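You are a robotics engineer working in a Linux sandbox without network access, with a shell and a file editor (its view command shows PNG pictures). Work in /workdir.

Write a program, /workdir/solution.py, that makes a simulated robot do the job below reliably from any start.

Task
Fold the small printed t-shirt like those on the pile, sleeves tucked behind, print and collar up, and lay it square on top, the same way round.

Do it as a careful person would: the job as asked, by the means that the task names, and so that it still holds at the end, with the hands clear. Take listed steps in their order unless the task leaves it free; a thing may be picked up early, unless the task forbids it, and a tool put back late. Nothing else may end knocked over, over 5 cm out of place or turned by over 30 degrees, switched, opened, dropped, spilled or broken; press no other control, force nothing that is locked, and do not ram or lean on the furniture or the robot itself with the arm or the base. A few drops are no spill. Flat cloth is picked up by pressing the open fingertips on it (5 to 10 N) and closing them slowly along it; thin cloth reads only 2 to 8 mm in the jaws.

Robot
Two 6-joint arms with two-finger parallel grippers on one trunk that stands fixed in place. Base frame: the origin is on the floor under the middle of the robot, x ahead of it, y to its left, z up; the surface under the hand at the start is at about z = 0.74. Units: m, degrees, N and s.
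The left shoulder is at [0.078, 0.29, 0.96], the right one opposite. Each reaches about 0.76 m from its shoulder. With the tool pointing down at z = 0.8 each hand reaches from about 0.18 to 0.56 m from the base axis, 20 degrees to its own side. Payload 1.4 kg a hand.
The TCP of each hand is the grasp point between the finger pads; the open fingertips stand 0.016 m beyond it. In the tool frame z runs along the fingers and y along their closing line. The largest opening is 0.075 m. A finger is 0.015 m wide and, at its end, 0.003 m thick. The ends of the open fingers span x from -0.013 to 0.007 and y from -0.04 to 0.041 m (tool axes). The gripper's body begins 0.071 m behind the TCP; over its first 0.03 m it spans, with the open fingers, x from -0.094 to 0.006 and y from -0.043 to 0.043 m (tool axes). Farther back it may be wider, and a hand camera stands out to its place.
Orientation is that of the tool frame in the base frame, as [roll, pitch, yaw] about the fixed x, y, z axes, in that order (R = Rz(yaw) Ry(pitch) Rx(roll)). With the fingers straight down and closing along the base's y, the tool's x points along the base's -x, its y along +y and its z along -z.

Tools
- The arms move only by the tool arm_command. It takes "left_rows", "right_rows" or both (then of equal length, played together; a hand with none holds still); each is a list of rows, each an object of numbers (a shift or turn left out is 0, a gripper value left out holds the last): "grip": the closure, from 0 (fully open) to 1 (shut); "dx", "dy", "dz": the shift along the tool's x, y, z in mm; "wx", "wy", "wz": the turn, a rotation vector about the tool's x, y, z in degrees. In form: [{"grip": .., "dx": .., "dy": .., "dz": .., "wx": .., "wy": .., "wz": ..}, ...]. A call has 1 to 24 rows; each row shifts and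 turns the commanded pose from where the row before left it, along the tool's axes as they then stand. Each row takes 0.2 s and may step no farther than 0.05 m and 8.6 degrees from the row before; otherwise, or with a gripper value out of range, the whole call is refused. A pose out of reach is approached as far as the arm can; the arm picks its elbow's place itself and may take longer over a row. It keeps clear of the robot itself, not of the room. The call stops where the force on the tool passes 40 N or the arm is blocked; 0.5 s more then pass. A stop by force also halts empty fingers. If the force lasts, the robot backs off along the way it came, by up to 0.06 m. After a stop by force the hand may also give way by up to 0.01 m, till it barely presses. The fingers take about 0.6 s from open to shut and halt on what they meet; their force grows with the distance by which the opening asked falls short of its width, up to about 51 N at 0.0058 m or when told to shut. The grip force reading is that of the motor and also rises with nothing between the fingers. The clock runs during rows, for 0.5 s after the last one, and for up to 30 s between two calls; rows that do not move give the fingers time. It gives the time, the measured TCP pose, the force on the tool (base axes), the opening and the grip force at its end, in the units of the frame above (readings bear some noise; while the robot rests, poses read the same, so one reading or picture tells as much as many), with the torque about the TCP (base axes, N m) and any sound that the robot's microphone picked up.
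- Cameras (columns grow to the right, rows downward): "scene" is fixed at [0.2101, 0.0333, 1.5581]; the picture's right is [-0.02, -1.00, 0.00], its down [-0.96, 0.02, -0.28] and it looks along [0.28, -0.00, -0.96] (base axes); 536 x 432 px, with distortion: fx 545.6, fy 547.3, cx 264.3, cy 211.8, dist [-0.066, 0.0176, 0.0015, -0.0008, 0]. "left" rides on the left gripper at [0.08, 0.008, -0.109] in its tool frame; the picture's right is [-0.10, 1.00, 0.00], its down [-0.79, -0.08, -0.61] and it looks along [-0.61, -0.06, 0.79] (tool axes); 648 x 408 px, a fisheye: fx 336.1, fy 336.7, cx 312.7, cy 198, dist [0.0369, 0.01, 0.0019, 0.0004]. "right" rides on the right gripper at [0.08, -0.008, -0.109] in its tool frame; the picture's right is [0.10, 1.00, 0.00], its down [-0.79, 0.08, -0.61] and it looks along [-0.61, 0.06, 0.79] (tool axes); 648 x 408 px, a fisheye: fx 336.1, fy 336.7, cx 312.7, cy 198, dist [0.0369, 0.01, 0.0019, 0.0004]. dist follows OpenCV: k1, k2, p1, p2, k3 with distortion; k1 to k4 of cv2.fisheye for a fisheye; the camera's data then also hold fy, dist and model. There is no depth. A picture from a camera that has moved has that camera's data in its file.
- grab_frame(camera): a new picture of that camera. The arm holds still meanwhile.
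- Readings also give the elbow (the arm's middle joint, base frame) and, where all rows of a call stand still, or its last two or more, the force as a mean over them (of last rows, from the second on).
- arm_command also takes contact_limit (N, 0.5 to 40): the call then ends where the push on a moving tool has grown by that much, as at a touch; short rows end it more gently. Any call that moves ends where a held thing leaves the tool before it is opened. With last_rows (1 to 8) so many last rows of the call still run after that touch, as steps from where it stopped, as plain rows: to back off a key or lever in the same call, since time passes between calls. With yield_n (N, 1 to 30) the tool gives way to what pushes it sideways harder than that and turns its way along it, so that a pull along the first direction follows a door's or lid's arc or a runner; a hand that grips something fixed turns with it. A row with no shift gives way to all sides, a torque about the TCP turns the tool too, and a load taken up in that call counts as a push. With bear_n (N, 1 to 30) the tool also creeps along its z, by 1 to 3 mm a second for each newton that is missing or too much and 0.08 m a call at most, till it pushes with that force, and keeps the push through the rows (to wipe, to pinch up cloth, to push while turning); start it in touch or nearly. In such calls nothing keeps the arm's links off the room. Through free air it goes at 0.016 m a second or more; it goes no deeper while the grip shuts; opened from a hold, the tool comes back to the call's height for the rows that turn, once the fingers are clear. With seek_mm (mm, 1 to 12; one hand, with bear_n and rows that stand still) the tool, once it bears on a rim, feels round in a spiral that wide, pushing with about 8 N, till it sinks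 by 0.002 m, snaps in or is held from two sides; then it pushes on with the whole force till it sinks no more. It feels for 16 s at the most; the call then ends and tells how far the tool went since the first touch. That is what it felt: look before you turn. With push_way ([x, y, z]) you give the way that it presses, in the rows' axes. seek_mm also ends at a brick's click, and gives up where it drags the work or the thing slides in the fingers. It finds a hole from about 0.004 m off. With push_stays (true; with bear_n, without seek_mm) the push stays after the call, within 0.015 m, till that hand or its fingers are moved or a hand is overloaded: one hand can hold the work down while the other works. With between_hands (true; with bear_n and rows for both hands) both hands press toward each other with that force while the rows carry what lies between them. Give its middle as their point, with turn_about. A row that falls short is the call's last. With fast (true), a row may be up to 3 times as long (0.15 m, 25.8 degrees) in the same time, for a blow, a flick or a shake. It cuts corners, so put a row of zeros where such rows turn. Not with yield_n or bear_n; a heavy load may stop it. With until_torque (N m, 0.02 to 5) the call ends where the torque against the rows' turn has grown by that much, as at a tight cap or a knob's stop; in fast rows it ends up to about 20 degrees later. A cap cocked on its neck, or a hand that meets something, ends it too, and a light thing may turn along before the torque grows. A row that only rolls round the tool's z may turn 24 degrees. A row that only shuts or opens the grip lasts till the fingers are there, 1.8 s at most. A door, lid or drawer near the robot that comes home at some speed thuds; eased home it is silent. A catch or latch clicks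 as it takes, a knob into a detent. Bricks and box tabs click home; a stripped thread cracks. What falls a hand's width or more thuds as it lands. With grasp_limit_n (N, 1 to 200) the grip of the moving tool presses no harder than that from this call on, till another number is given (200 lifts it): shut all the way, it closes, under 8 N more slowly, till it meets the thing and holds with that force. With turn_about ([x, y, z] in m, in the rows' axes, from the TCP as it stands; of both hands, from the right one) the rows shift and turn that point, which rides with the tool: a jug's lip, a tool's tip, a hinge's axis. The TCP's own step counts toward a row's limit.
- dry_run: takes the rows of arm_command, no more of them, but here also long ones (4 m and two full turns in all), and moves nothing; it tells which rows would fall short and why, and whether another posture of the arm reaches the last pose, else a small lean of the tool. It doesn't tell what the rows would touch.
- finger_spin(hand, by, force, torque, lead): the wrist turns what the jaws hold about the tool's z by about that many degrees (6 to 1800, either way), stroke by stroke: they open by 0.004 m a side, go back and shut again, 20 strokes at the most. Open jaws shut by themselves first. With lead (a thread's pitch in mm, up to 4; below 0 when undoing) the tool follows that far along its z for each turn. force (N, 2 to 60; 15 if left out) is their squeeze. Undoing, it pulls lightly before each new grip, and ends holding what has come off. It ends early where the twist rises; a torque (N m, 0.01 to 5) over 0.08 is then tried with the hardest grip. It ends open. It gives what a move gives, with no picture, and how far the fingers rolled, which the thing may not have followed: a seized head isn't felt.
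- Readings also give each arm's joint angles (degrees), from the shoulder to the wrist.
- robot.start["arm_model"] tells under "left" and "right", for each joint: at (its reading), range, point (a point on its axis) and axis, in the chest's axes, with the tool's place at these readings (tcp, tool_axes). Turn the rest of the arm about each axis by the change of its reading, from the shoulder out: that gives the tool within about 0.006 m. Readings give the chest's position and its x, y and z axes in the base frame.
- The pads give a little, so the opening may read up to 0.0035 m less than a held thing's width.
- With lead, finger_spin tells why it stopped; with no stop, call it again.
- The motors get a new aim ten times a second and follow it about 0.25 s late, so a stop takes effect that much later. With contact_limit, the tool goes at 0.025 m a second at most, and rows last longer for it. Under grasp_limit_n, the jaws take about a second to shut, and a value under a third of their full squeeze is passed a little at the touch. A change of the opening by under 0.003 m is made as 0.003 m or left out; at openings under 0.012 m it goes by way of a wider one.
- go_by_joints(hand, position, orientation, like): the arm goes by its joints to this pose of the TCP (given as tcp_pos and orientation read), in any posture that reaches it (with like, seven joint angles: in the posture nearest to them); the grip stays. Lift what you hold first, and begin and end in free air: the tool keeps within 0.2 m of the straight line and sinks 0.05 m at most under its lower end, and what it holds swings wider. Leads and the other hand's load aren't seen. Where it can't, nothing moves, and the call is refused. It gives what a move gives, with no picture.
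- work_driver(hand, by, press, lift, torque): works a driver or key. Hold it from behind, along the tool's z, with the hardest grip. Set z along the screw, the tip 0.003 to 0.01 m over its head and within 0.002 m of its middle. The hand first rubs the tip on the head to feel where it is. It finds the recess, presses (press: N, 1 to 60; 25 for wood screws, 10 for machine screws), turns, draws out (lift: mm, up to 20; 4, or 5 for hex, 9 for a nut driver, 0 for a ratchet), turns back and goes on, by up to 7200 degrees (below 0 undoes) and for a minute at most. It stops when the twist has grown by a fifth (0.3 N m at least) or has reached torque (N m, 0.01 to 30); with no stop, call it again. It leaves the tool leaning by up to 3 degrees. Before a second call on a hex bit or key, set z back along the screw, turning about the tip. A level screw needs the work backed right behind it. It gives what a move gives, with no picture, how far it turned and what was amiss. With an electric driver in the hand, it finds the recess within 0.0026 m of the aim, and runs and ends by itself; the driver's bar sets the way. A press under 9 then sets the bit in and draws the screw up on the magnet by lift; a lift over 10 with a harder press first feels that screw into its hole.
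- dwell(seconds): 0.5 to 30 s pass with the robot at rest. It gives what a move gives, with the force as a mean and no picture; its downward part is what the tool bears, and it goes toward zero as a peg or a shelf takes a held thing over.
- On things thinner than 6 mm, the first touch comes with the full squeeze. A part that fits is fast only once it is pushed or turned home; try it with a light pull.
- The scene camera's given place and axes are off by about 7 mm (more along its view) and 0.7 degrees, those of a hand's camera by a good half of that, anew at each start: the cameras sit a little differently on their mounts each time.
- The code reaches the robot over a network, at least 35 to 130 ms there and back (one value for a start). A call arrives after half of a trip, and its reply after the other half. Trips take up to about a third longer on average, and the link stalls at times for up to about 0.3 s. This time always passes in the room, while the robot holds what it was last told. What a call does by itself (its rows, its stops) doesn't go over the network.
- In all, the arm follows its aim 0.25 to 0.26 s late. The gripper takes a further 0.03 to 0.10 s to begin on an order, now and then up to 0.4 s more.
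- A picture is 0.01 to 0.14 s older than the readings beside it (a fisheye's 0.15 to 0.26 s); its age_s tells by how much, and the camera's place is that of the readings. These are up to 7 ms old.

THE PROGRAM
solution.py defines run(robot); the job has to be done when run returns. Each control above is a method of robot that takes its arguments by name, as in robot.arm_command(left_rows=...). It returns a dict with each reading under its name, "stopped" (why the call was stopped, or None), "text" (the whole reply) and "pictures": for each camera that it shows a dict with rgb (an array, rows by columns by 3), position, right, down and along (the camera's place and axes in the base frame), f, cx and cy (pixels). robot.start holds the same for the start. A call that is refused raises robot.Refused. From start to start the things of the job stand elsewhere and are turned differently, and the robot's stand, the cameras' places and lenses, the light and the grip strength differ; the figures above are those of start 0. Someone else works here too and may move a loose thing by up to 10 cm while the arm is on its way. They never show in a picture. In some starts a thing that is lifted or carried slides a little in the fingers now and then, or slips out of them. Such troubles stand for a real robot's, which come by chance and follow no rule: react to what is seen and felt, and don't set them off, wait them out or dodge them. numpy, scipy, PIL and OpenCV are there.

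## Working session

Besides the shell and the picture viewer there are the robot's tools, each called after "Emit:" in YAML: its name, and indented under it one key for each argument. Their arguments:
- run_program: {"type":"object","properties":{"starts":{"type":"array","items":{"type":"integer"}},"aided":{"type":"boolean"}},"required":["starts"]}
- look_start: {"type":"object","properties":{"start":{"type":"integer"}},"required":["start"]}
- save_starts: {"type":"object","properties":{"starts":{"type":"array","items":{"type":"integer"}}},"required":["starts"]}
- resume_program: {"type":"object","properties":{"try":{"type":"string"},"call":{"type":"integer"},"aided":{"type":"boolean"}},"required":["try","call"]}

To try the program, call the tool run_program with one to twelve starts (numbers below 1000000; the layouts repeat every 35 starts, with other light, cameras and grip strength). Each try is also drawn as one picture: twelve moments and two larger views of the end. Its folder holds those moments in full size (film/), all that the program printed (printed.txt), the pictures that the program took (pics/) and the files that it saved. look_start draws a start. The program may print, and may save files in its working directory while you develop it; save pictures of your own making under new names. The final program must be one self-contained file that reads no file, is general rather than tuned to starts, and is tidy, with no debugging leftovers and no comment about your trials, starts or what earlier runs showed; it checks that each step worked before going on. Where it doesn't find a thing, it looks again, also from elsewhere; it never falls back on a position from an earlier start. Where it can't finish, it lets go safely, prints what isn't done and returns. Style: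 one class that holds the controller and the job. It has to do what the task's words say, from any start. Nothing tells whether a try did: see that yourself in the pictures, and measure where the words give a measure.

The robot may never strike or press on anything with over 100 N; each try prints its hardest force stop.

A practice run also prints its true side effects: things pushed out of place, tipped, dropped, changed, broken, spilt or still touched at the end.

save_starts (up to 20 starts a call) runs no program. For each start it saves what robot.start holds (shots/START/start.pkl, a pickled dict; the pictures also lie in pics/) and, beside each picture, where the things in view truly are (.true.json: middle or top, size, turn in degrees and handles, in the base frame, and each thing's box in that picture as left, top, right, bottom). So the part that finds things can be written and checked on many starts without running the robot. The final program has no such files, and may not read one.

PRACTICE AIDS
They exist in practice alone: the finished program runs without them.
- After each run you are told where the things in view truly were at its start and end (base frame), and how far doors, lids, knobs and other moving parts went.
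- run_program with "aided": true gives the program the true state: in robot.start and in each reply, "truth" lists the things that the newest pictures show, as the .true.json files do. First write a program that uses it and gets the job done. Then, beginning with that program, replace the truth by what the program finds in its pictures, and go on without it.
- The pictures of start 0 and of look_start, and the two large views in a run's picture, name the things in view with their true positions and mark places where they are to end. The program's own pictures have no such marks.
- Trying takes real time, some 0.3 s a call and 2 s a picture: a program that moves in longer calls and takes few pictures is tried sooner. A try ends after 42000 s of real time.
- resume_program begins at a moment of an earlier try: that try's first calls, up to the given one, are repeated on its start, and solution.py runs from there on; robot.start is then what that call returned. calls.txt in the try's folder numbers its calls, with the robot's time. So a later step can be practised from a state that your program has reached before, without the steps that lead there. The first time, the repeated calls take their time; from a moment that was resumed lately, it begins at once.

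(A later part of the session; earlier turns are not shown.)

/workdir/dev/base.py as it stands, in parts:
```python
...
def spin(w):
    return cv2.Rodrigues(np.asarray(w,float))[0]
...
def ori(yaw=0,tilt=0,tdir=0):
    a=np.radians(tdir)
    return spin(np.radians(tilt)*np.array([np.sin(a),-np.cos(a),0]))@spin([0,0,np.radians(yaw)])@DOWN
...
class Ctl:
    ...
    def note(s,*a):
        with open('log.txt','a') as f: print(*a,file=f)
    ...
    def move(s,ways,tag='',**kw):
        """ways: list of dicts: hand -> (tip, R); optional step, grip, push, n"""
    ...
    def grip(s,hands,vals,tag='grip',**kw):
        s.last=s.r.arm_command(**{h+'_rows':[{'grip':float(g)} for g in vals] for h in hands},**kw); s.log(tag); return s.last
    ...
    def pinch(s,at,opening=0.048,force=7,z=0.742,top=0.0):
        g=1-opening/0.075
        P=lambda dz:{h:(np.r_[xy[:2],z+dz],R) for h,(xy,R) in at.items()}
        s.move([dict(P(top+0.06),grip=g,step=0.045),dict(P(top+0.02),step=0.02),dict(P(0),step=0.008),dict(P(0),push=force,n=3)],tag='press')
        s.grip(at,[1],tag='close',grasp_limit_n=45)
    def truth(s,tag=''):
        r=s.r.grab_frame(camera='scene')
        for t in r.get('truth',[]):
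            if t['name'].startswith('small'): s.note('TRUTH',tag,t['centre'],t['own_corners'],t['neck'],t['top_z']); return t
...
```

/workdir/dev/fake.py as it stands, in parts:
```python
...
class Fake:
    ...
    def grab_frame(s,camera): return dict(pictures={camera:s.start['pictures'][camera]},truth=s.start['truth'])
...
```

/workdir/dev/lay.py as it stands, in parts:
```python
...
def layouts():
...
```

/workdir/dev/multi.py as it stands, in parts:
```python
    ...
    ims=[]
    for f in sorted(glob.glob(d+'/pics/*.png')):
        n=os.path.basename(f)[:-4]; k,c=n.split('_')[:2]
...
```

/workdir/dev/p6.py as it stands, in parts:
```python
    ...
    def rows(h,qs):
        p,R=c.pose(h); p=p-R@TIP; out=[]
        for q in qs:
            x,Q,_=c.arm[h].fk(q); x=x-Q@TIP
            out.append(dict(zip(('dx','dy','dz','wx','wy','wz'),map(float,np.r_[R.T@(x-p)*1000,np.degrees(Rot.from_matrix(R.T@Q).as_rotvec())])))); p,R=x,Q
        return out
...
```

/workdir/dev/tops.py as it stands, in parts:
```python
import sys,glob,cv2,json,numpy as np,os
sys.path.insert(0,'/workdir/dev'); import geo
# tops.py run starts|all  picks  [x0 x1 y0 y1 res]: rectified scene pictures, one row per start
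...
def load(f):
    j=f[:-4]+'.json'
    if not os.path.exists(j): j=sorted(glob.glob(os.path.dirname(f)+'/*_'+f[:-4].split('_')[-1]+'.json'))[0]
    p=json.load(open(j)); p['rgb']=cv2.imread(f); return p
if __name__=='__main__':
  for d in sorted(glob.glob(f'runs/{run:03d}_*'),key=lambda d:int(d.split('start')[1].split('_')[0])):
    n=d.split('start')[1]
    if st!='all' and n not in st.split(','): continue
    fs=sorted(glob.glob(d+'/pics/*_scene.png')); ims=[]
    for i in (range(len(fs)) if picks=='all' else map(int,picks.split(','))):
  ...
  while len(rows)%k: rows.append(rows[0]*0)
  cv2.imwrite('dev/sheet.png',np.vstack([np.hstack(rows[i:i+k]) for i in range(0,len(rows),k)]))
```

```bash
cd /workdir; cat > dev/p8.py <<'EOF'
def run(robot):
    c=Ctl(robot); Z=0.742; unit=lambda v:v/np.linalg.norm(v); ang=lambda v:np.degrees(np.arctan2(v[1],v[0])); way=lambda a:np.array([np.cos(np.radians(a)),np.sin(np.radians(a))])
    T=[t for t in robot.start['truth'] if t['name'].startswith('small')][0]
    no=int(os.getcwd().split('start')[-1]); var=no//35%12; c.note(var); fake='fake' in os.getcwd()
    class Fr:
        def __init__(s,o,a,z=Z): s.a=a; s.eu=way(a); s.ev=way(a+90); s.o=np.array(o[:2]); s.z=z
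        def __call__(s,u,v): return s.o+u*s.eu+v*s.ev
    k=np.array(T['own_corners'])[:,:2]; hem=(k[0]+k[1])/2; S=Fr(hem,ang(np.array(T['neck'][:2])-hem))
    pc,pa={3:((0.376,-0.299),-2),6:((0.334,-0.442),9)}[no%35]; P=Fr(np.array(pc)-0.115*way(pa),pa,0.803)
    def lean(R,d,deg): return spin(np.radians(deg)*np.array([d[1],-d[0],0]))@R
    ASIDE={h:([0.3,0.42*sg,1.0],ori(10*sg)) for h,sg in SIDE.items()}
    def view(F,tag):
        c.move([{'right':(np.r_[F(0.0,0),F.z+0.25],ori(F.a,-12,F.a)),'grip':0,'step':0.048}],tag='view')
        r=robot.grab_frame(camera='right')
        for t in r.get('truth',[]):
            if t['name'].startswith('small'): c.note('TRUTH',tag,t['centre'],t['own_corners'],t['neck'],t['top_z']); return t
    def leave(hands,tag,F=None,g=0.7):
        c.grip(hands,[g]); up={h:(c.goal[h][0]+[0,0,0.09],c.goal[h][1]) for h in hands}
        if F is None or F.z<0.78:
            c.move([up,dict({h:ASIDE[h] for h in hands},step=0.048)],tag='aside'); return c.truth(tag)
        c.move([up]+([dict(left=([0.35,0.2,1.0],ori(-20)),step=0.048)] if 'left' in hands else []),tag='aside')
        return view(F,tag)
    def hang(at,F,D,length=0.215,end=0.02):
        """pinch at (u,v) of frame F, lay towards the robot with the held edge at D's origin"""
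        R=lambda G,h,t:ori(G.a-SIDE[h]*90,t,G.a-SIDE[h]*90)
        f=lambda G,u,z,**k: dict({h:(np.r_[G(u,v),G.z+z],R(G,h,t)) for h,(_,v,t) in at.items()},**k); u=at['left'][0]
        c.move([{h:(np.r_[F(u,v+0.03*SIDE[h]),0.9],R(F,h,t)) for h,(u,v,t) in at.items()}],tag='over')
        c.pinch({h:(F(u,v),R(F,h,t)) for h,(u,v,t) in at.items()})
        far=length+0.035
        c.move([f(F,u+0.02,0.12,step=0.03),f(F,u+0.04,D.z-Z+length+0.04),f(D,far,length+0.04,step=0.035),f(D,far,length+0.035,n=2)],tag='lift'); c.truth('hang')
        c.move([f(D,far,length,step=0.02),f(D,end+0.015,0.035,step=0.025),f(D,end,0.02,step=0.02)],tag='lay')
        return leave(H,'laid',D)
    def tuck(F,D,sg,at,roll=35,Hh=0.17,back=0.10,v=0.08,to=0.082):
        out=sg*F.ev
        c.pinch({h:(F(s,sg*v),R) for h,(s,R) in at.items()},z=F.z+0.002*(F.z>0.78))
        f=lambda G,d,z,r,**k: dict({h:(np.r_[G(s,sg*(v+d)),G.z+z],lean(R,-out,r*roll)) for h,(s,R) in at.items()},**k)
        c.move([f(F,-0.02,0.06,0.4,step=0.03),f(F,-back,Hh,1,step=0.035),f(F,-back,Hh,1,n=2),
            f(F,-back+0.01,Hh-0.03,1,step=0.02),f(D,-0.04,0.075,1,step=0.02),f(D,to-v-0.012,0.035,1,step=0.02),f(D,to-v,0.022,1,step=0.02)],tag='lay')
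        return leave(list(at),'tucked',D)
    def now(T,D): return D if fake else Fr(np.array(T['neck'][:2])-0.21*D.eu,D.a,D.z)
    wide={h:(0.218,0.13*sg,15) for h,sg in SIDE.items()}
    if no%35==3 and var<7:
        T=hang(wide,S,P)
        steps,kw={0:([0.10],{}),1:([0.06],{}),2:([0.08],dict(Hh=0.12,back=0.10)),3:([0.04,0.15],dict(Hh=0.13,back=0.08)),4:([0.08],dict(Hh=0.15,back=0.05,roll=50)),5:([0.14,0.04],dict(Hh=0.13,back=0.08)),6:([0.08],dict(Hh=0.16,back=0.13,roll=0))}[var]
        for sg in (1,-1):
            for s in steps: T=tuck(now(T,P),P,sg,{'right':(s,ori(P.a))},**kw)
    if no%35==6 and var<4:
        D=Fr([0.30,0.0],0); T=hang(wide,S,D)
        for sg in (1,-1):
            n,f=('right','left')[::sg]
            if var in (0,1): at={f:(0.075,ori(0))}
            else: at={n:(0.03,ori(sg*90,35,sg*90)),f:(0.175,ori(-sg*75,25,-sg*75))}
            if len(at)>1: c.move([{h:(np.r_[now(T,D)(s,sg*0.08+0.06*SIDE[h]),0.9],R) for h,(s,R) in at.items()}],tag='over')
            T=tuck(now(T,D),D,sg,at,roll=35 if var<2 else 0)
        F=now(T,D)
        if var in (0,2): hang({h:(0.03,0.068*sg,30) for h,sg in SIDE.items()},F,P,length=0.2,end=0.03)
        else:
            R=lambda G,h:ori(G.a-SIDE[h]*90,30,G.a-SIDE[h]*90)
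            f=lambda G,u,z,**k: dict({h:(np.r_[G(u,0.072*sg),G.z+z],R(G,h)) for h,sg in SIDE.items()},**k)
            c.move([{h:(np.r_[F(0.17,0.1*sg),0.9],R(F,h)) for h,sg in SIDE.items()}],tag='over')
            c.pinch({h:(F(0.17,0.072*sg),R(F,h)) for h,sg in SIDE.items()})
            c.move([f(F,0.14,0.1,step=0.03),f(F,0.08,0.27),f(P,0.03,0.21,step=0.035),f(P,-0.01,0.2,n=3)],tag='lift'); c.truth('hang')
            c.move([f(P,-0.01,0.165,step=0.02),f(P,0.15,0.05,step=0.02),f(P,0.17,0.03,step=0.02)],tag='lay'); leave(H,'laid',P)
    if no%35==6 and var==4:
        F=S
        for sg in (1,-1):
            n,f=('right','left')[::sg]
            at={n:(0.02,ori(sg*50,30,sg*50)),f:(0.395,ori(-sg*15,33,-sg*15))}
            c.move([{h:(np.r_[F(s,sg*0.085+0.06*SIDE[h]),0.9],R) for h,(s,R) in at.items()}],tag='over')
            T=tuck(F,S,sg,at,roll=0,Hh=0.185,back=0.13,v=0.085,to=0.095)
            F=S if fake else Fr(np.array(T['neck'][:2])-0.43*S.eu,S.a)
        hang({h:(0.218,0.068*sg,30) for h,sg in SIDE.items()},F,P)
EOF
cat dev/base.py dev/p8.py > solution.py; python3 dev/fake.py 3 38 73 108 143 178 213 6 41 76 111 146 | cut -c1-520
```

```text
3 cpu 1.2 sim 49.1 [] []
38 cpu 0.9 sim 48.9 [] []
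73 cpu 0.9 sim 47.7 [] []
108 cpu 1.1 sim 70.9 [] []
143 cpu 0.9 sim 49.3 [] []
178 cpu 1.1 sim 70.7 [] []
213 cpu 0.9 sim 48.9 [] []
6 cpu 1.5 sim 70.4 [] ['lift@58 arm17(0.4) body104(0.0) z49', 'lay@61 arm49(0.7) body10(0.9) z81', 'aside@67 arm22(0.1) body18(0.0) z111']
41 cpu 1.4 sim 69.8 [] ['lift@58 arm11(1.0) body23(1.0) z49', 'lay@61 arm6(0.1) body24(0.0) z76']
76 cpu 2.0 sim 78.8 [] ['press@25 arm24(0.4) body104(1.0) z46', 'aside@36 arm25(0.2) body95(0.7) z68', 'aside@52 arm24(0.1) body95(0.7) z74', 'lift@66 arm17(0.4) body104(0.0) z49', 'lay@70 arm49(0.7) body10(0.9) z81', 'aside@75 arm22(0.1) body18(0.0) z111']
111 cpu 2.0 sim 78.0 [] ['press@25 arm24(0.4) body104(1.0) z46', 'aside@36 arm25(0.2) body95(0.7) z68', 'aside@52 arm24(0.1) body95(0.7) z74', 'lift@66 arm11(1.0) body23(1.0) z49', 'lay@69 arm6(0.1) body24(0.0) z76']
146 cpu 1.9 sim 60.7 [] ['press@5 arm3(0.5) body20(0.2) z47', 'lay@12 arm5(0.1) body20(0.8) z50', 'aside@17 arm12(0.2) body21(0.0) z81', 'press@23 arm8(0.4) body19(0.2) z47', 'lay@30 arm-1(0.9) body19(0.8) z47', 'aside@35 arm14(0.2) body20(0.0) z69', 'lay@52 arm49(0.9) body-0(0.9) z83', 'aside@57 arm16(0.1) body15(0.0) z112']
```

```bash
cd /workdir; sed -i 's/ori(sg\*50,30,sg\*50)),f:(0.395,ori(-sg\*15,33,-sg\*15))/ori(sg*62,36,sg*62)),f:(0.395,ori(-sg*20,33,-sg*20))/' dev/p8.py; cat dev/base.py dev/p8.py > solution.py; python3 dev/fake.py 146 | cut -c1-520
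```

```text
146 cpu 2.4 sim 59.6 [] ['lay@12 arm24(0.8) body33(0.8) z46', 'lay@29 arm24(0.8) body33(1.0) z47', 'lay@50 arm49(0.9) body-0(0.9) z83', 'aside@56 arm16(0.1) body15(0.0) z112']
```

Emit:
run_program:
  starts: [3,38,73,108,143,178,213,6,41,76,111,146]
  aided: true

```text
start 3: the program ran to its end; ended at 57 s after 25 calls; force stops 0; side effects: none; picture: runs/012_start3/film.png
truly, at the start (base frame, m): small printed t-shirt middle [0.493, 0.084, 0.742], its own corners (two of the hem, then the upper outer ends) [[0.253, 0.238, 0.742], [0.271, -0.094, 0.742], [0.621, -0.161, 0.743], [0.594, 0.342, 0.743]], the middle of its top edge [0.696, 0.095, 0.742], 100% lying open; folded printed t-shirt middle [0.376, -0.299, 0.792], turned -92.0 degrees; folded printed t-shirt middle [0.379, -0.307, 0.771], turned -91.0 degrees; folded printed t-shirt middle [0.385, -0.303, 0.75], turned -94.0 degrees
truly, at the end (base frame, m): small printed t-shirt middle [0.364, -0.304, 0.825], its own corners (two of the hem, then the upper outer ends) [[0.401, -0.261, 0.804], [0.419, -0.413, 0.769], [0.384, -0.349, 0.82], [0.37, -0.268, 0.803]], the middle of its top edge [0.436, -0.29, 0.817], 22% lying open; folded printed t-shirt middle [0.376, -0.299, 0.792], turned -92.0 degrees; folded printed t-shirt middle [0.379, -0.307, 0.771], turned -91.0 degrees; folded printed t-shirt middle [0.385, -0.303, 0.75], turned -94.0 degrees
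truly, parts that move: brown carton left bottom flap turns from 90 (shut) to 0 (open) degrees: 0 at the start, 0 to 0 on the way, 0 at the end; brown carton left wall turns from 90 (shut) to 0 (open) degrees: 2 at the start, 2 to 2 on the way, 2 at the end; brown carton front bottom flap turns from 90 (shut) to 0 (open) degrees: 0 at the start, 0 to 0 on the way, 0 at the end

start 38: the program ran to its end; ended at 58 s after 25 calls; force stops 0; side effects: none; picture: runs/012_start38/film.png
truly, at the start (base frame, m): small printed t-shirt middle [0.493, 0.085, 0.742], its own corners (two of the hem, then the upper outer ends) [[0.253, 0.238, 0.742], [0.271, -0.094, 0.742], [0.621, -0.161, 0.743], [0.594, 0.343, 0.743]], the middle of its top edge [0.696, 0.096, 0.742], 100% lying open; folded printed t-shirt middle [0.376, -0.299, 0.792], turned -92.0 degrees; folded printed t-shirt middle [0.38, -0.307, 0.771], turned -91.0 degrees; folded printed t-shirt middle [0.385, -0.303, 0.75], turned -94.0 degrees
truly, at the end (base frame, m): small printed t-shirt middle [0.332, -0.294, 0.829], its own corners (two of the hem, then the upper outer ends) [[0.358, -0.253, 0.804], [0.297, -0.372, 0.804], [0.269, -0.306, 0.801], [0.301, -0.283, 0.803]], the middle of its top edge [0.407, -0.308, 0.807], 16% lying open; folded printed t-shirt middle [0.376, -0.302, 0.792], turned -90.0 degrees; folded printed t-shirt middle [0.38, -0.307, 0.771], turned -91.0 degrees; folded printed t-shirt middle [0.385, -0.303, 0.75], turned -94.0 degrees
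truly, parts that move: brown carton left bottom flap turns from 90 (shut) to 0 (open) degrees: 0 at the start, 0 to 0 on the way, 0 at the end; brown carton left wall turns from 90 (shut) to 0 (open) degrees: 2 at the start, 2 to 2 on the way, 2 at the end; brown carton front bottom flap turns from 90 (shut) to 0 (open) degrees: 0 at the start, 0 to 0 on the way, 0 at the end

start 73: the program ran to its end; ended at 62 s after 25 calls; force stops 0; side effects: none; picture: runs/012_start73/film.png
truly, at the start (base frame, m): small printed t-shirt middle [0.493, 0.085, 0.742], its own corners (two of the hem, then the upper outer ends) [[0.253, 0.238, 0.742], [0.271, -0.094, 0.742], [0.621, -0.161, 0.743], [0.594, 0.343, 0.743]], the middle of its top edge [0.696, 0.096, 0.742], 100% lying open; folded printed t-shirt middle [0.376, -0.299, 0.792], turned -92.0 degrees; folded printed t-shirt middle [0.38, -0.307, 0.771], turned -91.0 degrees; folded printed t-shirt middle [0.385, -0.303, 0.75], turned -94.0 degrees
truly, at the end (base frame, m): small printed t-shirt middle [0.351, -0.304, 0.824], its own corners (two of the hem, then the upper outer ends) [[0.406, -0.246, 0.806], [0.379, -0.371, 0.804], [0.29, -0.362, 0.803], [0.32, -0.23, 0.803]], the middle of its top edge [0.442, -0.278, 0.812], 20% lying open; folded printed t-shirt middle [0.376, -0.307, 0.792], turned -90.0 degrees; folded printed t-shirt middle [0.38, -0.307, 0.771], turned -91.0 degrees; folded printed t-shirt middle [0.385, -0.303, 0.75], turned -94.0 degrees
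truly, parts that move: brown carton left bottom flap turns from 90 (shut) to 0 (open) degrees: 0 at the start, 0 to 0 on the way, 0 at the end; brown carton left wall turns from 90 (shut) to 0 (open) degrees: 2 at the start, 2 to 2 on the way, 2 at the end; brown carton front bottom flap turns from 90 (shut) to 0 (open) degrees: 0 at the start, 0 to 0 on the way, 0 at the end

start 108: the program ran to its end; ended at 92 s after 39 calls; force stops 0; side effects: none; picture: runs/012_start108/film.png
truly, at the start (base frame, m): small printed t-shirt middle [0.493, 0.084, 0.742], its own corners (two of the hem, then the upper outer ends) [[0.253, 0.238, 0.742], [0.271, -0.094, 0.742], [0.621, -0.161, 0.743], [0.594, 0.342, 0.743]], the middle of its top edge [0.696, 0.095, 0.742], 100% lying open; folded printed t-shirt middle [0.376, -0.299, 0.792], turned -92.0 degrees; folded printed t-shirt middle [0.379, -0.307, 0.771], turned -91.0 degrees; folded printed t-shirt middle [0.385, -0.303, 0.75], turned -94.0 degrees
truly, at the end (base frame, m): small printed t-shirt middle [0.377, -0.302, 0.825], its own corners (two of the hem, then the upper outer ends) [[0.343, -0.198, 0.788], [0.408, -0.371, 0.807], [0.348, -0.364, 0.803], [0.338, -0.207, 0.805]], the middle of its top edge [0.425, -0.31, 0.813], 21% lying open; folded printed t-shirt middle [0.376, -0.304, 0.792], turned -89.0 degrees; folded printed t-shirt middle [0.38, -0.307, 0.771], turned -91.0 degrees; folded printed t-shirt middle [0.385, -0.304, 0.75], turned -94.0 degrees
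truly, parts that move: brown carton left bottom flap turns from 90 (shut) to 0 (open) degrees: 0 at the start, 0 to 0 on the way, 0 at the end; brown carton left wall turns from 90 (shut) to 0 (open) degrees: 2 at the start, 2 to 2 on the way, 2 at the end; brown carton front bottom flap turns from 90 (shut) to 0 (open) degrees: 0 at the start, 0 to 0 on the way, 0 at the end; brown carton left top flap turns from 90 (shut) to 0 (open) degrees: 0 at the start, 0 to 0 on the way, 0 at the end

start 143: the program ran to its end; ended at 58 s after 25 calls; force stops 0; side effects: none; picture: runs/012_start143/film.png
truly, at the start (base frame, m): small printed t-shirt middle [0.493, 0.084, 0.742], its own corners (two of the hem, then the upper outer ends) [[0.253, 0.238, 0.742], [0.271, -0.094, 0.742], [0.621, -0.161, 0.743], [0.594, 0.342, 0.743]], the middle of its top edge [0.696, 0.095, 0.742], 100% lying open; folded printed t-shirt middle [0.376, -0.299, 0.792], turned -92.0 degrees; folded printed t-shirt middle [0.379, -0.307, 0.771], turned -91.0 degrees; folded printed t-shirt middle [0.385, -0.303, 0.75], turned -94.0 degrees
truly, at the end (base frame, m): small printed t-shirt middle [0.341, -0.292, 0.828], its own corners (two of the hem, then the upper outer ends) [[0.387, -0.219, 0.804], [0.33, -0.411, 0.789], [0.273, -0.37, 0.803], [0.332, -0.24, 0.803]], the middle of its top edge [0.422, -0.286, 0.805], 19% lying open; folded printed t-shirt middle [0.376, -0.307, 0.792], turned -91.0 degrees; folded printed t-shirt middle [0.379, -0.308, 0.771], turned -91.0 degrees; folded printed t-shirt middle [0.385, -0.304, 0.75], turned -94.0 degrees
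truly, parts that move: brown carton left bottom flap turns from 90 (shut) to 0 (open) degrees: 0 at the start, 0 to 0 on the way, 0 at the end; brown carton left wall turns from 90 (shut) to 0 (open) degrees: 2 at the start, 2 to 2 on the way, 2 at the end; brown carton front bottom flap turns from 90 (shut) to 0 (open) degrees: 0 at the start, 0 to 0 on the way, 0 at the end

start 178: the program ran to its end; ended at 87 s after 39 calls; force stops 0; side effects: none; picture: runs/012_start178/film.png
truly, at the start (base frame, m): small printed t-shirt middle [0.493, 0.084, 0.742], its own corners (two of the hem, then the upper outer ends) [[0.253, 0.238, 0.742], [0.271, -0.094, 0.742], [0.621, -0.161, 0.743], [0.594, 0.342, 0.743]], the middle of its top edge [0.696, 0.095, 0.742], 100% lying open; folded printed t-shirt middle [0.376, -0.299, 0.792], turned -92.0 degrees; folded printed t-shirt middle [0.379, -0.307, 0.771], turned -91.0 degrees; folded printed t-shirt middle [0.385, -0.303, 0.75], turned -94.0 degrees
truly, at the end (base frame, m): small printed t-shirt middle [0.355, -0.296, 0.821], its own corners (two of the hem, then the upper outer ends) [[0.432, -0.293, 0.81], [0.361, -0.405, 0.752], [0.386, -0.342, 0.807], [0.417, -0.214, 0.804]], the middle of its top edge [0.444, -0.318, 0.815], 25% lying open; folded printed t-shirt middle [0.376, -0.299, 0.792], turned -92.0 degrees; folded printed t-shirt middle [0.379, -0.307, 0.771], turned -91.0 degrees; folded printed t-shirt middle [0.385, -0.303, 0.75], turned -94.0 degrees
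truly, parts that move: brown carton left bottom flap turns from 90 (shut) to 0 (open) degrees: 0 at the start, 0 to 0 on the way, 0 at the end; brown carton left wall turns from 90 (shut) to 0 (open) degrees: 2 at the start, 2 to 2 on the way, 2 at the end; brown carton front bottom flap turns from 90 (shut) to 0 (open) degrees: 0 at the start, 0 to 0 on the way, 0 at the end; brown carton left top flap turns from 90 (shut) to 0 (open) degrees: 0 at the start, 0 to 0 on the way, 0 at the end

start 213: the program ran to its end; ended at 60 s after 25 calls; force stops 0; side effects: none; picture: runs/012_start213/film.png
truly, at the start (base frame, m): small printed t-shirt middle [0.493, 0.085, 0.742], its own corners (two of the hem, then the upper outer ends) [[0.253, 0.238, 0.742], [0.271, -0.094, 0.742], [0.621, -0.161, 0.743], [0.594, 0.343, 0.743]], the middle of its top edge [0.696, 0.096, 0.742], 100% lying open; folded printed t-shirt middle [0.376, -0.299, 0.792], turned -92.0 degrees; folded printed t-shirt middle [0.38, -0.307, 0.771], turned -91.0 degrees; folded printed t-shirt middle [0.385, -0.303, 0.75], turned -94.0 degrees
truly, at the end (base frame, m): small printed t-shirt middle [0.337, -0.301, 0.829], its own corners (two of the hem, then the upper outer ends) [[0.384, -0.293, 0.808], [0.345, -0.357, 0.804], [0.268, -0.328, 0.803], [0.318, -0.295, 0.803]], the middle of its top edge [0.415, -0.31, 0.805], 18% lying open; folded printed t-shirt middle [0.375, -0.3, 0.792], turned -91.0 degrees; folded printed t-shirt middle [0.38, -0.307, 0.771], turned -91.0 degrees; folded printed t-shirt middle [0.385, -0.303, 0.75], turned -94.0 degrees
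truly, parts that move: brown carton left bottom flap turns from 90 (shut) to 0 (open) degrees: 0 at the start, 0 to 0 on the way, 0 at the end; brown carton left wall turns from 90 (shut) to 0 (open) degrees: 2 at the start, 2 to 2 on the way, 2 at the end; brown carton front bottom flap turns from 90 (shut) to 0 (open) degrees: 0 at the start, 0 to 0 on the way, 0 at the end

start 6: the program ran to its end; ended at 89 s after 32 calls; force stops 0; side effects: none; picture: runs/012_start6/film.png
truly, at the start (base frame, m): small printed t-shirt middle [0.481, 0.003, 0.742], its own corners (two of the hem, then the upper outer ends) [[0.251, 0.171, 0.742], [0.248, -0.162, 0.742], [0.594, -0.25, 0.743], [0.598, 0.254, 0.743]], the middle of its top edge [0.684, 0.002, 0.742], 100% lying open; folded printed t-shirt middle [0.334, -0.442, 0.792], turned -81.0 degrees; folded printed t-shirt middle [0.34, -0.443, 0.771], turned -80.0 degrees; folded printed t-shirt middle [0.345, -0.436, 0.75], turned -83.0 degrees
truly, at the end (base frame, m): small printed t-shirt middle [0.326, -0.434, 0.818], its own corners (two of the hem, then the upper outer ends) [[0.392, -0.361, 0.804], [0.439, -0.486, 0.809], [0.399, -0.467, 0.803], [0.312, -0.386, 0.803]], the middle of its top edge [0.425, -0.404, 0.807], 29% lying open; folded printed t-shirt middle [0.334, -0.442, 0.792], turned -81.0 degrees; folded printed t-shirt middle [0.34, -0.443, 0.771], turned -80.0 degrees; folded printed t-shirt middle [0.345, -0.436, 0.75], turned -83.0 degrees; banded t-shirt roll middle [0.422, -0.648, 0.76], turned -89.0 degrees
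truly, parts that move: brown carton left bottom flap turns from 90 (shut) to 0 (open) degrees: 0 at the start, 0 to 0 on the way, 0 at the end; brown carton front bottom flap turns from 90 (shut) to 0 (open) degrees: 0 at the start, 0 to 0 on the way, 0 at the end; brown carton left wall turns from 90 (shut) to 0 (open) degrees: 2 at the start, 2 to 2 on the way, 2 at the end

start 41: the program ran to its end; ended at 83 s after 32 calls; force stops 0; side effects: none; picture: runs/012_start41/film.png
truly, at the start (base frame, m): small printed t-shirt middle [0.481, 0.003, 0.742], its own corners (two of the hem, then the upper outer ends) [[0.251, 0.171, 0.742], [0.248, -0.162, 0.742], [0.594, -0.25, 0.743], [0.598, 0.254, 0.743]], the middle of its top edge [0.684, 0.002, 0.742], 100% lying open; folded printed t-shirt middle [0.334, -0.442, 0.792], turned -81.0 degrees; folded printed t-shirt middle [0.34, -0.443, 0.771], turned -80.0 degrees; folded printed t-shirt middle [0.345, -0.436, 0.75], turned -83.0 degrees
truly, at the end (base frame, m): small printed t-shirt middle [0.32, -0.444, 0.814], its own corners (two of the hem, then the upper outer ends) [[0.351, -0.341, 0.799], [0.337, -0.47, 0.807], [0.272, -0.464, 0.806], [0.253, -0.356, 0.741]], the middle of its top edge [0.414, -0.414, 0.806], 29% lying open; folded printed t-shirt middle [0.334, -0.442, 0.792], turned -81.0 degrees; folded printed t-shirt middle [0.34, -0.443, 0.771], turned -80.0 degrees; folded printed t-shirt middle [0.345, -0.436, 0.75], turned -83.0 degrees; banded t-shirt roll middle [0.422, -0.648, 0.76], turned -89.0 degrees
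truly, parts that move: brown carton left bottom flap turns from 90 (shut) to 0 (open) degrees: 0 at the start, 0 to 0 on the way, 0 at the end; brown carton left wall turns from 90 (shut) to 0 (open) degrees: 2 at the start, 2 to 2 on the way, 2 at the end; brown carton front bottom flap turns from 90 (shut) to 0 (open) degrees: 0 at the start, 0 to 0 on the way, 0 at the end; brown carton left top flap turns from 90 (shut) to 0 (open) degrees: 0 at the start, 0 to 0 on the way, 0 at the end; brown carton front top flap turns from 90 (shut) to 0 (open) degrees: 0 at the start, 0 to 0 on the way, 0 at the end

start 76: the program ran to its end; ended at 95 s after 34 calls; force stops 0; side effects: none; picture: runs/012_start76/film.png
truly, at the start (base frame, m): small printed t-shirt middle [0.481, 0.003, 0.742], its own corners (two of the hem, then the upper outer ends) [[0.251, 0.171, 0.742], [0.248, -0.162, 0.742], [0.594, -0.25, 0.743], [0.598, 0.254, 0.743]], the middle of its top edge [0.684, 0.002, 0.742], 100% lying open; folded printed t-shirt middle [0.334, -0.442, 0.792], turned -81.0 degrees; folded printed t-shirt middle [0.34, -0.443, 0.771], turned -80.0 degrees; folded printed t-shirt middle [0.345, -0.436, 0.75], turned -83.0 degrees
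truly, at the end (base frame, m): small printed t-shirt middle [0.341, -0.427, 0.807], its own corners (two of the hem, then the upper outer ends) [[0.424, -0.34, 0.797], [0.4, -0.467, 0.804], [0.397, -0.528, 0.784], [0.358, -0.324, 0.741]], the middle of its top edge [0.441, -0.387, 0.813], 35% lying open; folded printed t-shirt middle [0.334, -0.442, 0.792], turned -81.0 degrees; folded printed t-shirt middle [0.34, -0.443, 0.771], turned -80.0 degrees; folded printed t-shirt middle [0.345, -0.436, 0.75], turned -83.0 degrees; banded t-shirt roll middle [0.422, -0.648, 0.76], turned -89.0 degrees
truly, parts that move: brown carton left bottom flap turns from 90 (shut) to 0 (open) degrees: 0 at the start, 0 to 0 on the way, 0 at the end; brown carton front bottom flap turns from 90 (shut) to 0 (open) degrees: 0 at the start, 0 to 0 on the way, 0 at the end; brown carton left wall turns from 90 (shut) to 0 (open) degrees: 2 at the start, 2 to 2 on the way, 2 at the end

start 111: the program ran to its end; ended at 92 s after 34 calls; force stops 0; side effects: none; picture: runs/012_start111/film.png
truly, at the start (base frame, m): small printed t-shirt middle [0.481, 0.003, 0.742], its own corners (two of the hem, then the upper outer ends) [[0.251, 0.171, 0.742], [0.248, -0.162, 0.742], [0.594, -0.25, 0.743], [0.598, 0.254, 0.743]], the middle of its top edge [0.684, 0.002, 0.742], 100% lying open; folded printed t-shirt middle [0.334, -0.442, 0.792], turned -81.0 degrees; folded printed t-shirt middle [0.34, -0.443, 0.771], turned -80.0 degrees; folded printed t-shirt middle [0.345, -0.436, 0.75], turned -83.0 degrees
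truly, at the end (base frame, m): small printed t-shirt middle [0.354, -0.445, 0.805], its own corners (two of the hem, then the upper outer ends) [[0.386, -0.337, 0.788], [0.427, -0.538, 0.76], [0.404, -0.514, 0.821], [0.387, -0.301, 0.744]], the middle of its top edge [0.385, -0.445, 0.806], 29% lying open; folded printed t-shirt middle [0.334, -0.442, 0.792], turned -81.0 degrees; folded printed t-shirt middle [0.34, -0.443, 0.771], turned -80.0 degrees; folded printed t-shirt middle [0.345, -0.436, 0.75], turned -83.0 degrees; banded t-shirt roll middle [0.422, -0.648, 0.76], turned -89.0 degrees; red tape gun middle [0.635, -0.655, 0.769], turned 1.0 degrees
truly, parts that move: brown carton left bottom flap turns from 90 (shut) to 0 (open) degrees: 0 at the start, 0 to 0 on the way, 0 at the end; brown carton left wall turns from 90 (shut) to 0 (open) degrees: 2 at the start, 2 to 2 on the way, 2 at the end; brown carton front bottom flap turns from 90 (shut) to 0 (open) degrees: 0 at the start, 0 to 0 on the way, 0 at the end; brown carton left top flap turns from 90 (shut) to 0 (open) degrees: 0 at the start, 0 to 0 on the way, 0 at the end; brown carton front top flap turns from 90 (shut) to 0 (open) degrees: 0 at the start, 0 to 0 on the way, 0 at the end

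start 146: the program ran to its end; ended at 75 s after 27 calls; force stops 0; side effects: none; picture: runs/012_start146/film.png
truly, at the start (base frame, m): small printed t-shirt middle [0.481, 0.003, 0.742], its own corners (two of the hem, then the upper outer ends) [[0.251, 0.171, 0.742], [0.248, -0.162, 0.742], [0.594, -0.25, 0.743], [0.598, 0.254, 0.743]], the middle of its top edge [0.684, 0.002, 0.742], 100% lying open; folded printed t-shirt middle [0.334, -0.442, 0.792], turned -81.0 degrees; folded printed t-shirt middle [0.34, -0.443, 0.771], turned -80.0 degrees; folded printed t-shirt middle [0.345, -0.436, 0.75], turned -83.0 degrees
truly, at the end (base frame, m): small printed t-shirt middle [0.325, -0.432, 0.81], its own corners (two of the hem, then the upper outer ends) [[0.384, -0.35, 0.805], [0.422, -0.49, 0.811], [0.392, -0.434, 0.809], [0.366, -0.342, 0.76]], the middle of its top edge [0.445, -0.424, 0.804], 33% lying open; folded printed t-shirt middle [0.334, -0.442, 0.792], turned -81.0 degrees; folded printed t-shirt middle [0.34, -0.443, 0.771], turned -80.0 degrees; folded printed t-shirt middle [0.345, -0.436, 0.75], turned -83.0 degrees; banded t-shirt roll middle [0.422, -0.648, 0.76], turned -89.0 degrees
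truly, parts that move: brown carton left bottom flap turns from 90 (shut) to 0 (open) degrees: 0 at the start, 0 to 0 on the way, 0 at the end; brown carton front bottom flap turns from 90 (shut) to 0 (open) degrees: 0 at the start, 0 to 0 on the way, 0 at the end; brown carton left wall turns from 90 (shut) to 0 (open) degrees: 2 at the start, 2 to 2 on the way, 2 at the end
```

```bash
cd /workdir; cat > dev/steps.py <<'EOF'
import sys,glob,cv2,json,numpy as np,os
sys.path.insert(0,'/workdir/dev'); import geo,lay
A=sys.argv; sys.argv=['',0,'','']; import tops
# steps.py run starts|all [res] [ncols]: every right-camera picture rectified on the pile, scene pictures on the table (after 'scene' flag)
run=int(A[1]); st=A[2]; res=float(A[3]) if len(A)>3 else 0.0013; mode=A[4] if len(A)>4 else 'right'
lut=(255*(np.arange(256)/255)**0.5).astype('u1'); rows=[]; L=lay.layouts()
for d in sorted(glob.glob(f'runs/{run:03d}_*'),key=lambda d:int(d.split('start')[1].split('_')[0])):
    n=d.split('start')[1]
    if st!='all' and n not in st.split(','): continue
    x,y,_=L[int(n.split('_')[0])%35][1][0]['centre']; ims=[]
    for f in sorted(glob.glob(d+'/pics/*.png'))[3:]:
        if f.endswith('_right.png'): o=geo.top(tops.load(f),0.815,x-0.17,x+0.17,y-0.19,y+0.19,res)
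        elif f.endswith('_scene.png') and mode=='both': o=geo.top(tops.load(f),0.755,0.24,0.58,-0.19,0.19,res)
        else: continue
        o=cv2.resize(lut[o],(int(.38/res),int(.34/res))); cv2.putText(o,n+':'+os.path.basename(f)[:3],(4,14),0,0.45,(0,160,0),1); ims.append(o)
    if ims: rows.append(np.hstack(ims))
W=max(r.shape[1] for r in rows); out=[]; cur=[]
for r in rows:
    if cur and sum(c.shape[1] for c in cur)+r.shape[1]>max(W,1900): out.append(np.hstack(cur)); cur=[]
    cur.append(r)
out.append(np.hstack(cur)); W=max(r.shape[1] for r in out)
cv2.imwrite('dev/sheet.png',np.vstack([np.pad(r,((0,0),(0,W-r.shape[1]),(0,0))) for r in out]))
EOF
python3 dev/steps.py 12 3,38,73,108,143,178,213; cp dev/sheet.png dev/s1.png; python3 dev/steps.py 12 6,41,76,111,146 0.0013 both; grep -h '!' runs/012_*/log.txt | cut -c1-150 | sort | uniq -c
```

```text
      1       ! left hand OOR: row 2 (row 2: the arm is stretched; short by 0.021 m and 1.0 degrees)
```

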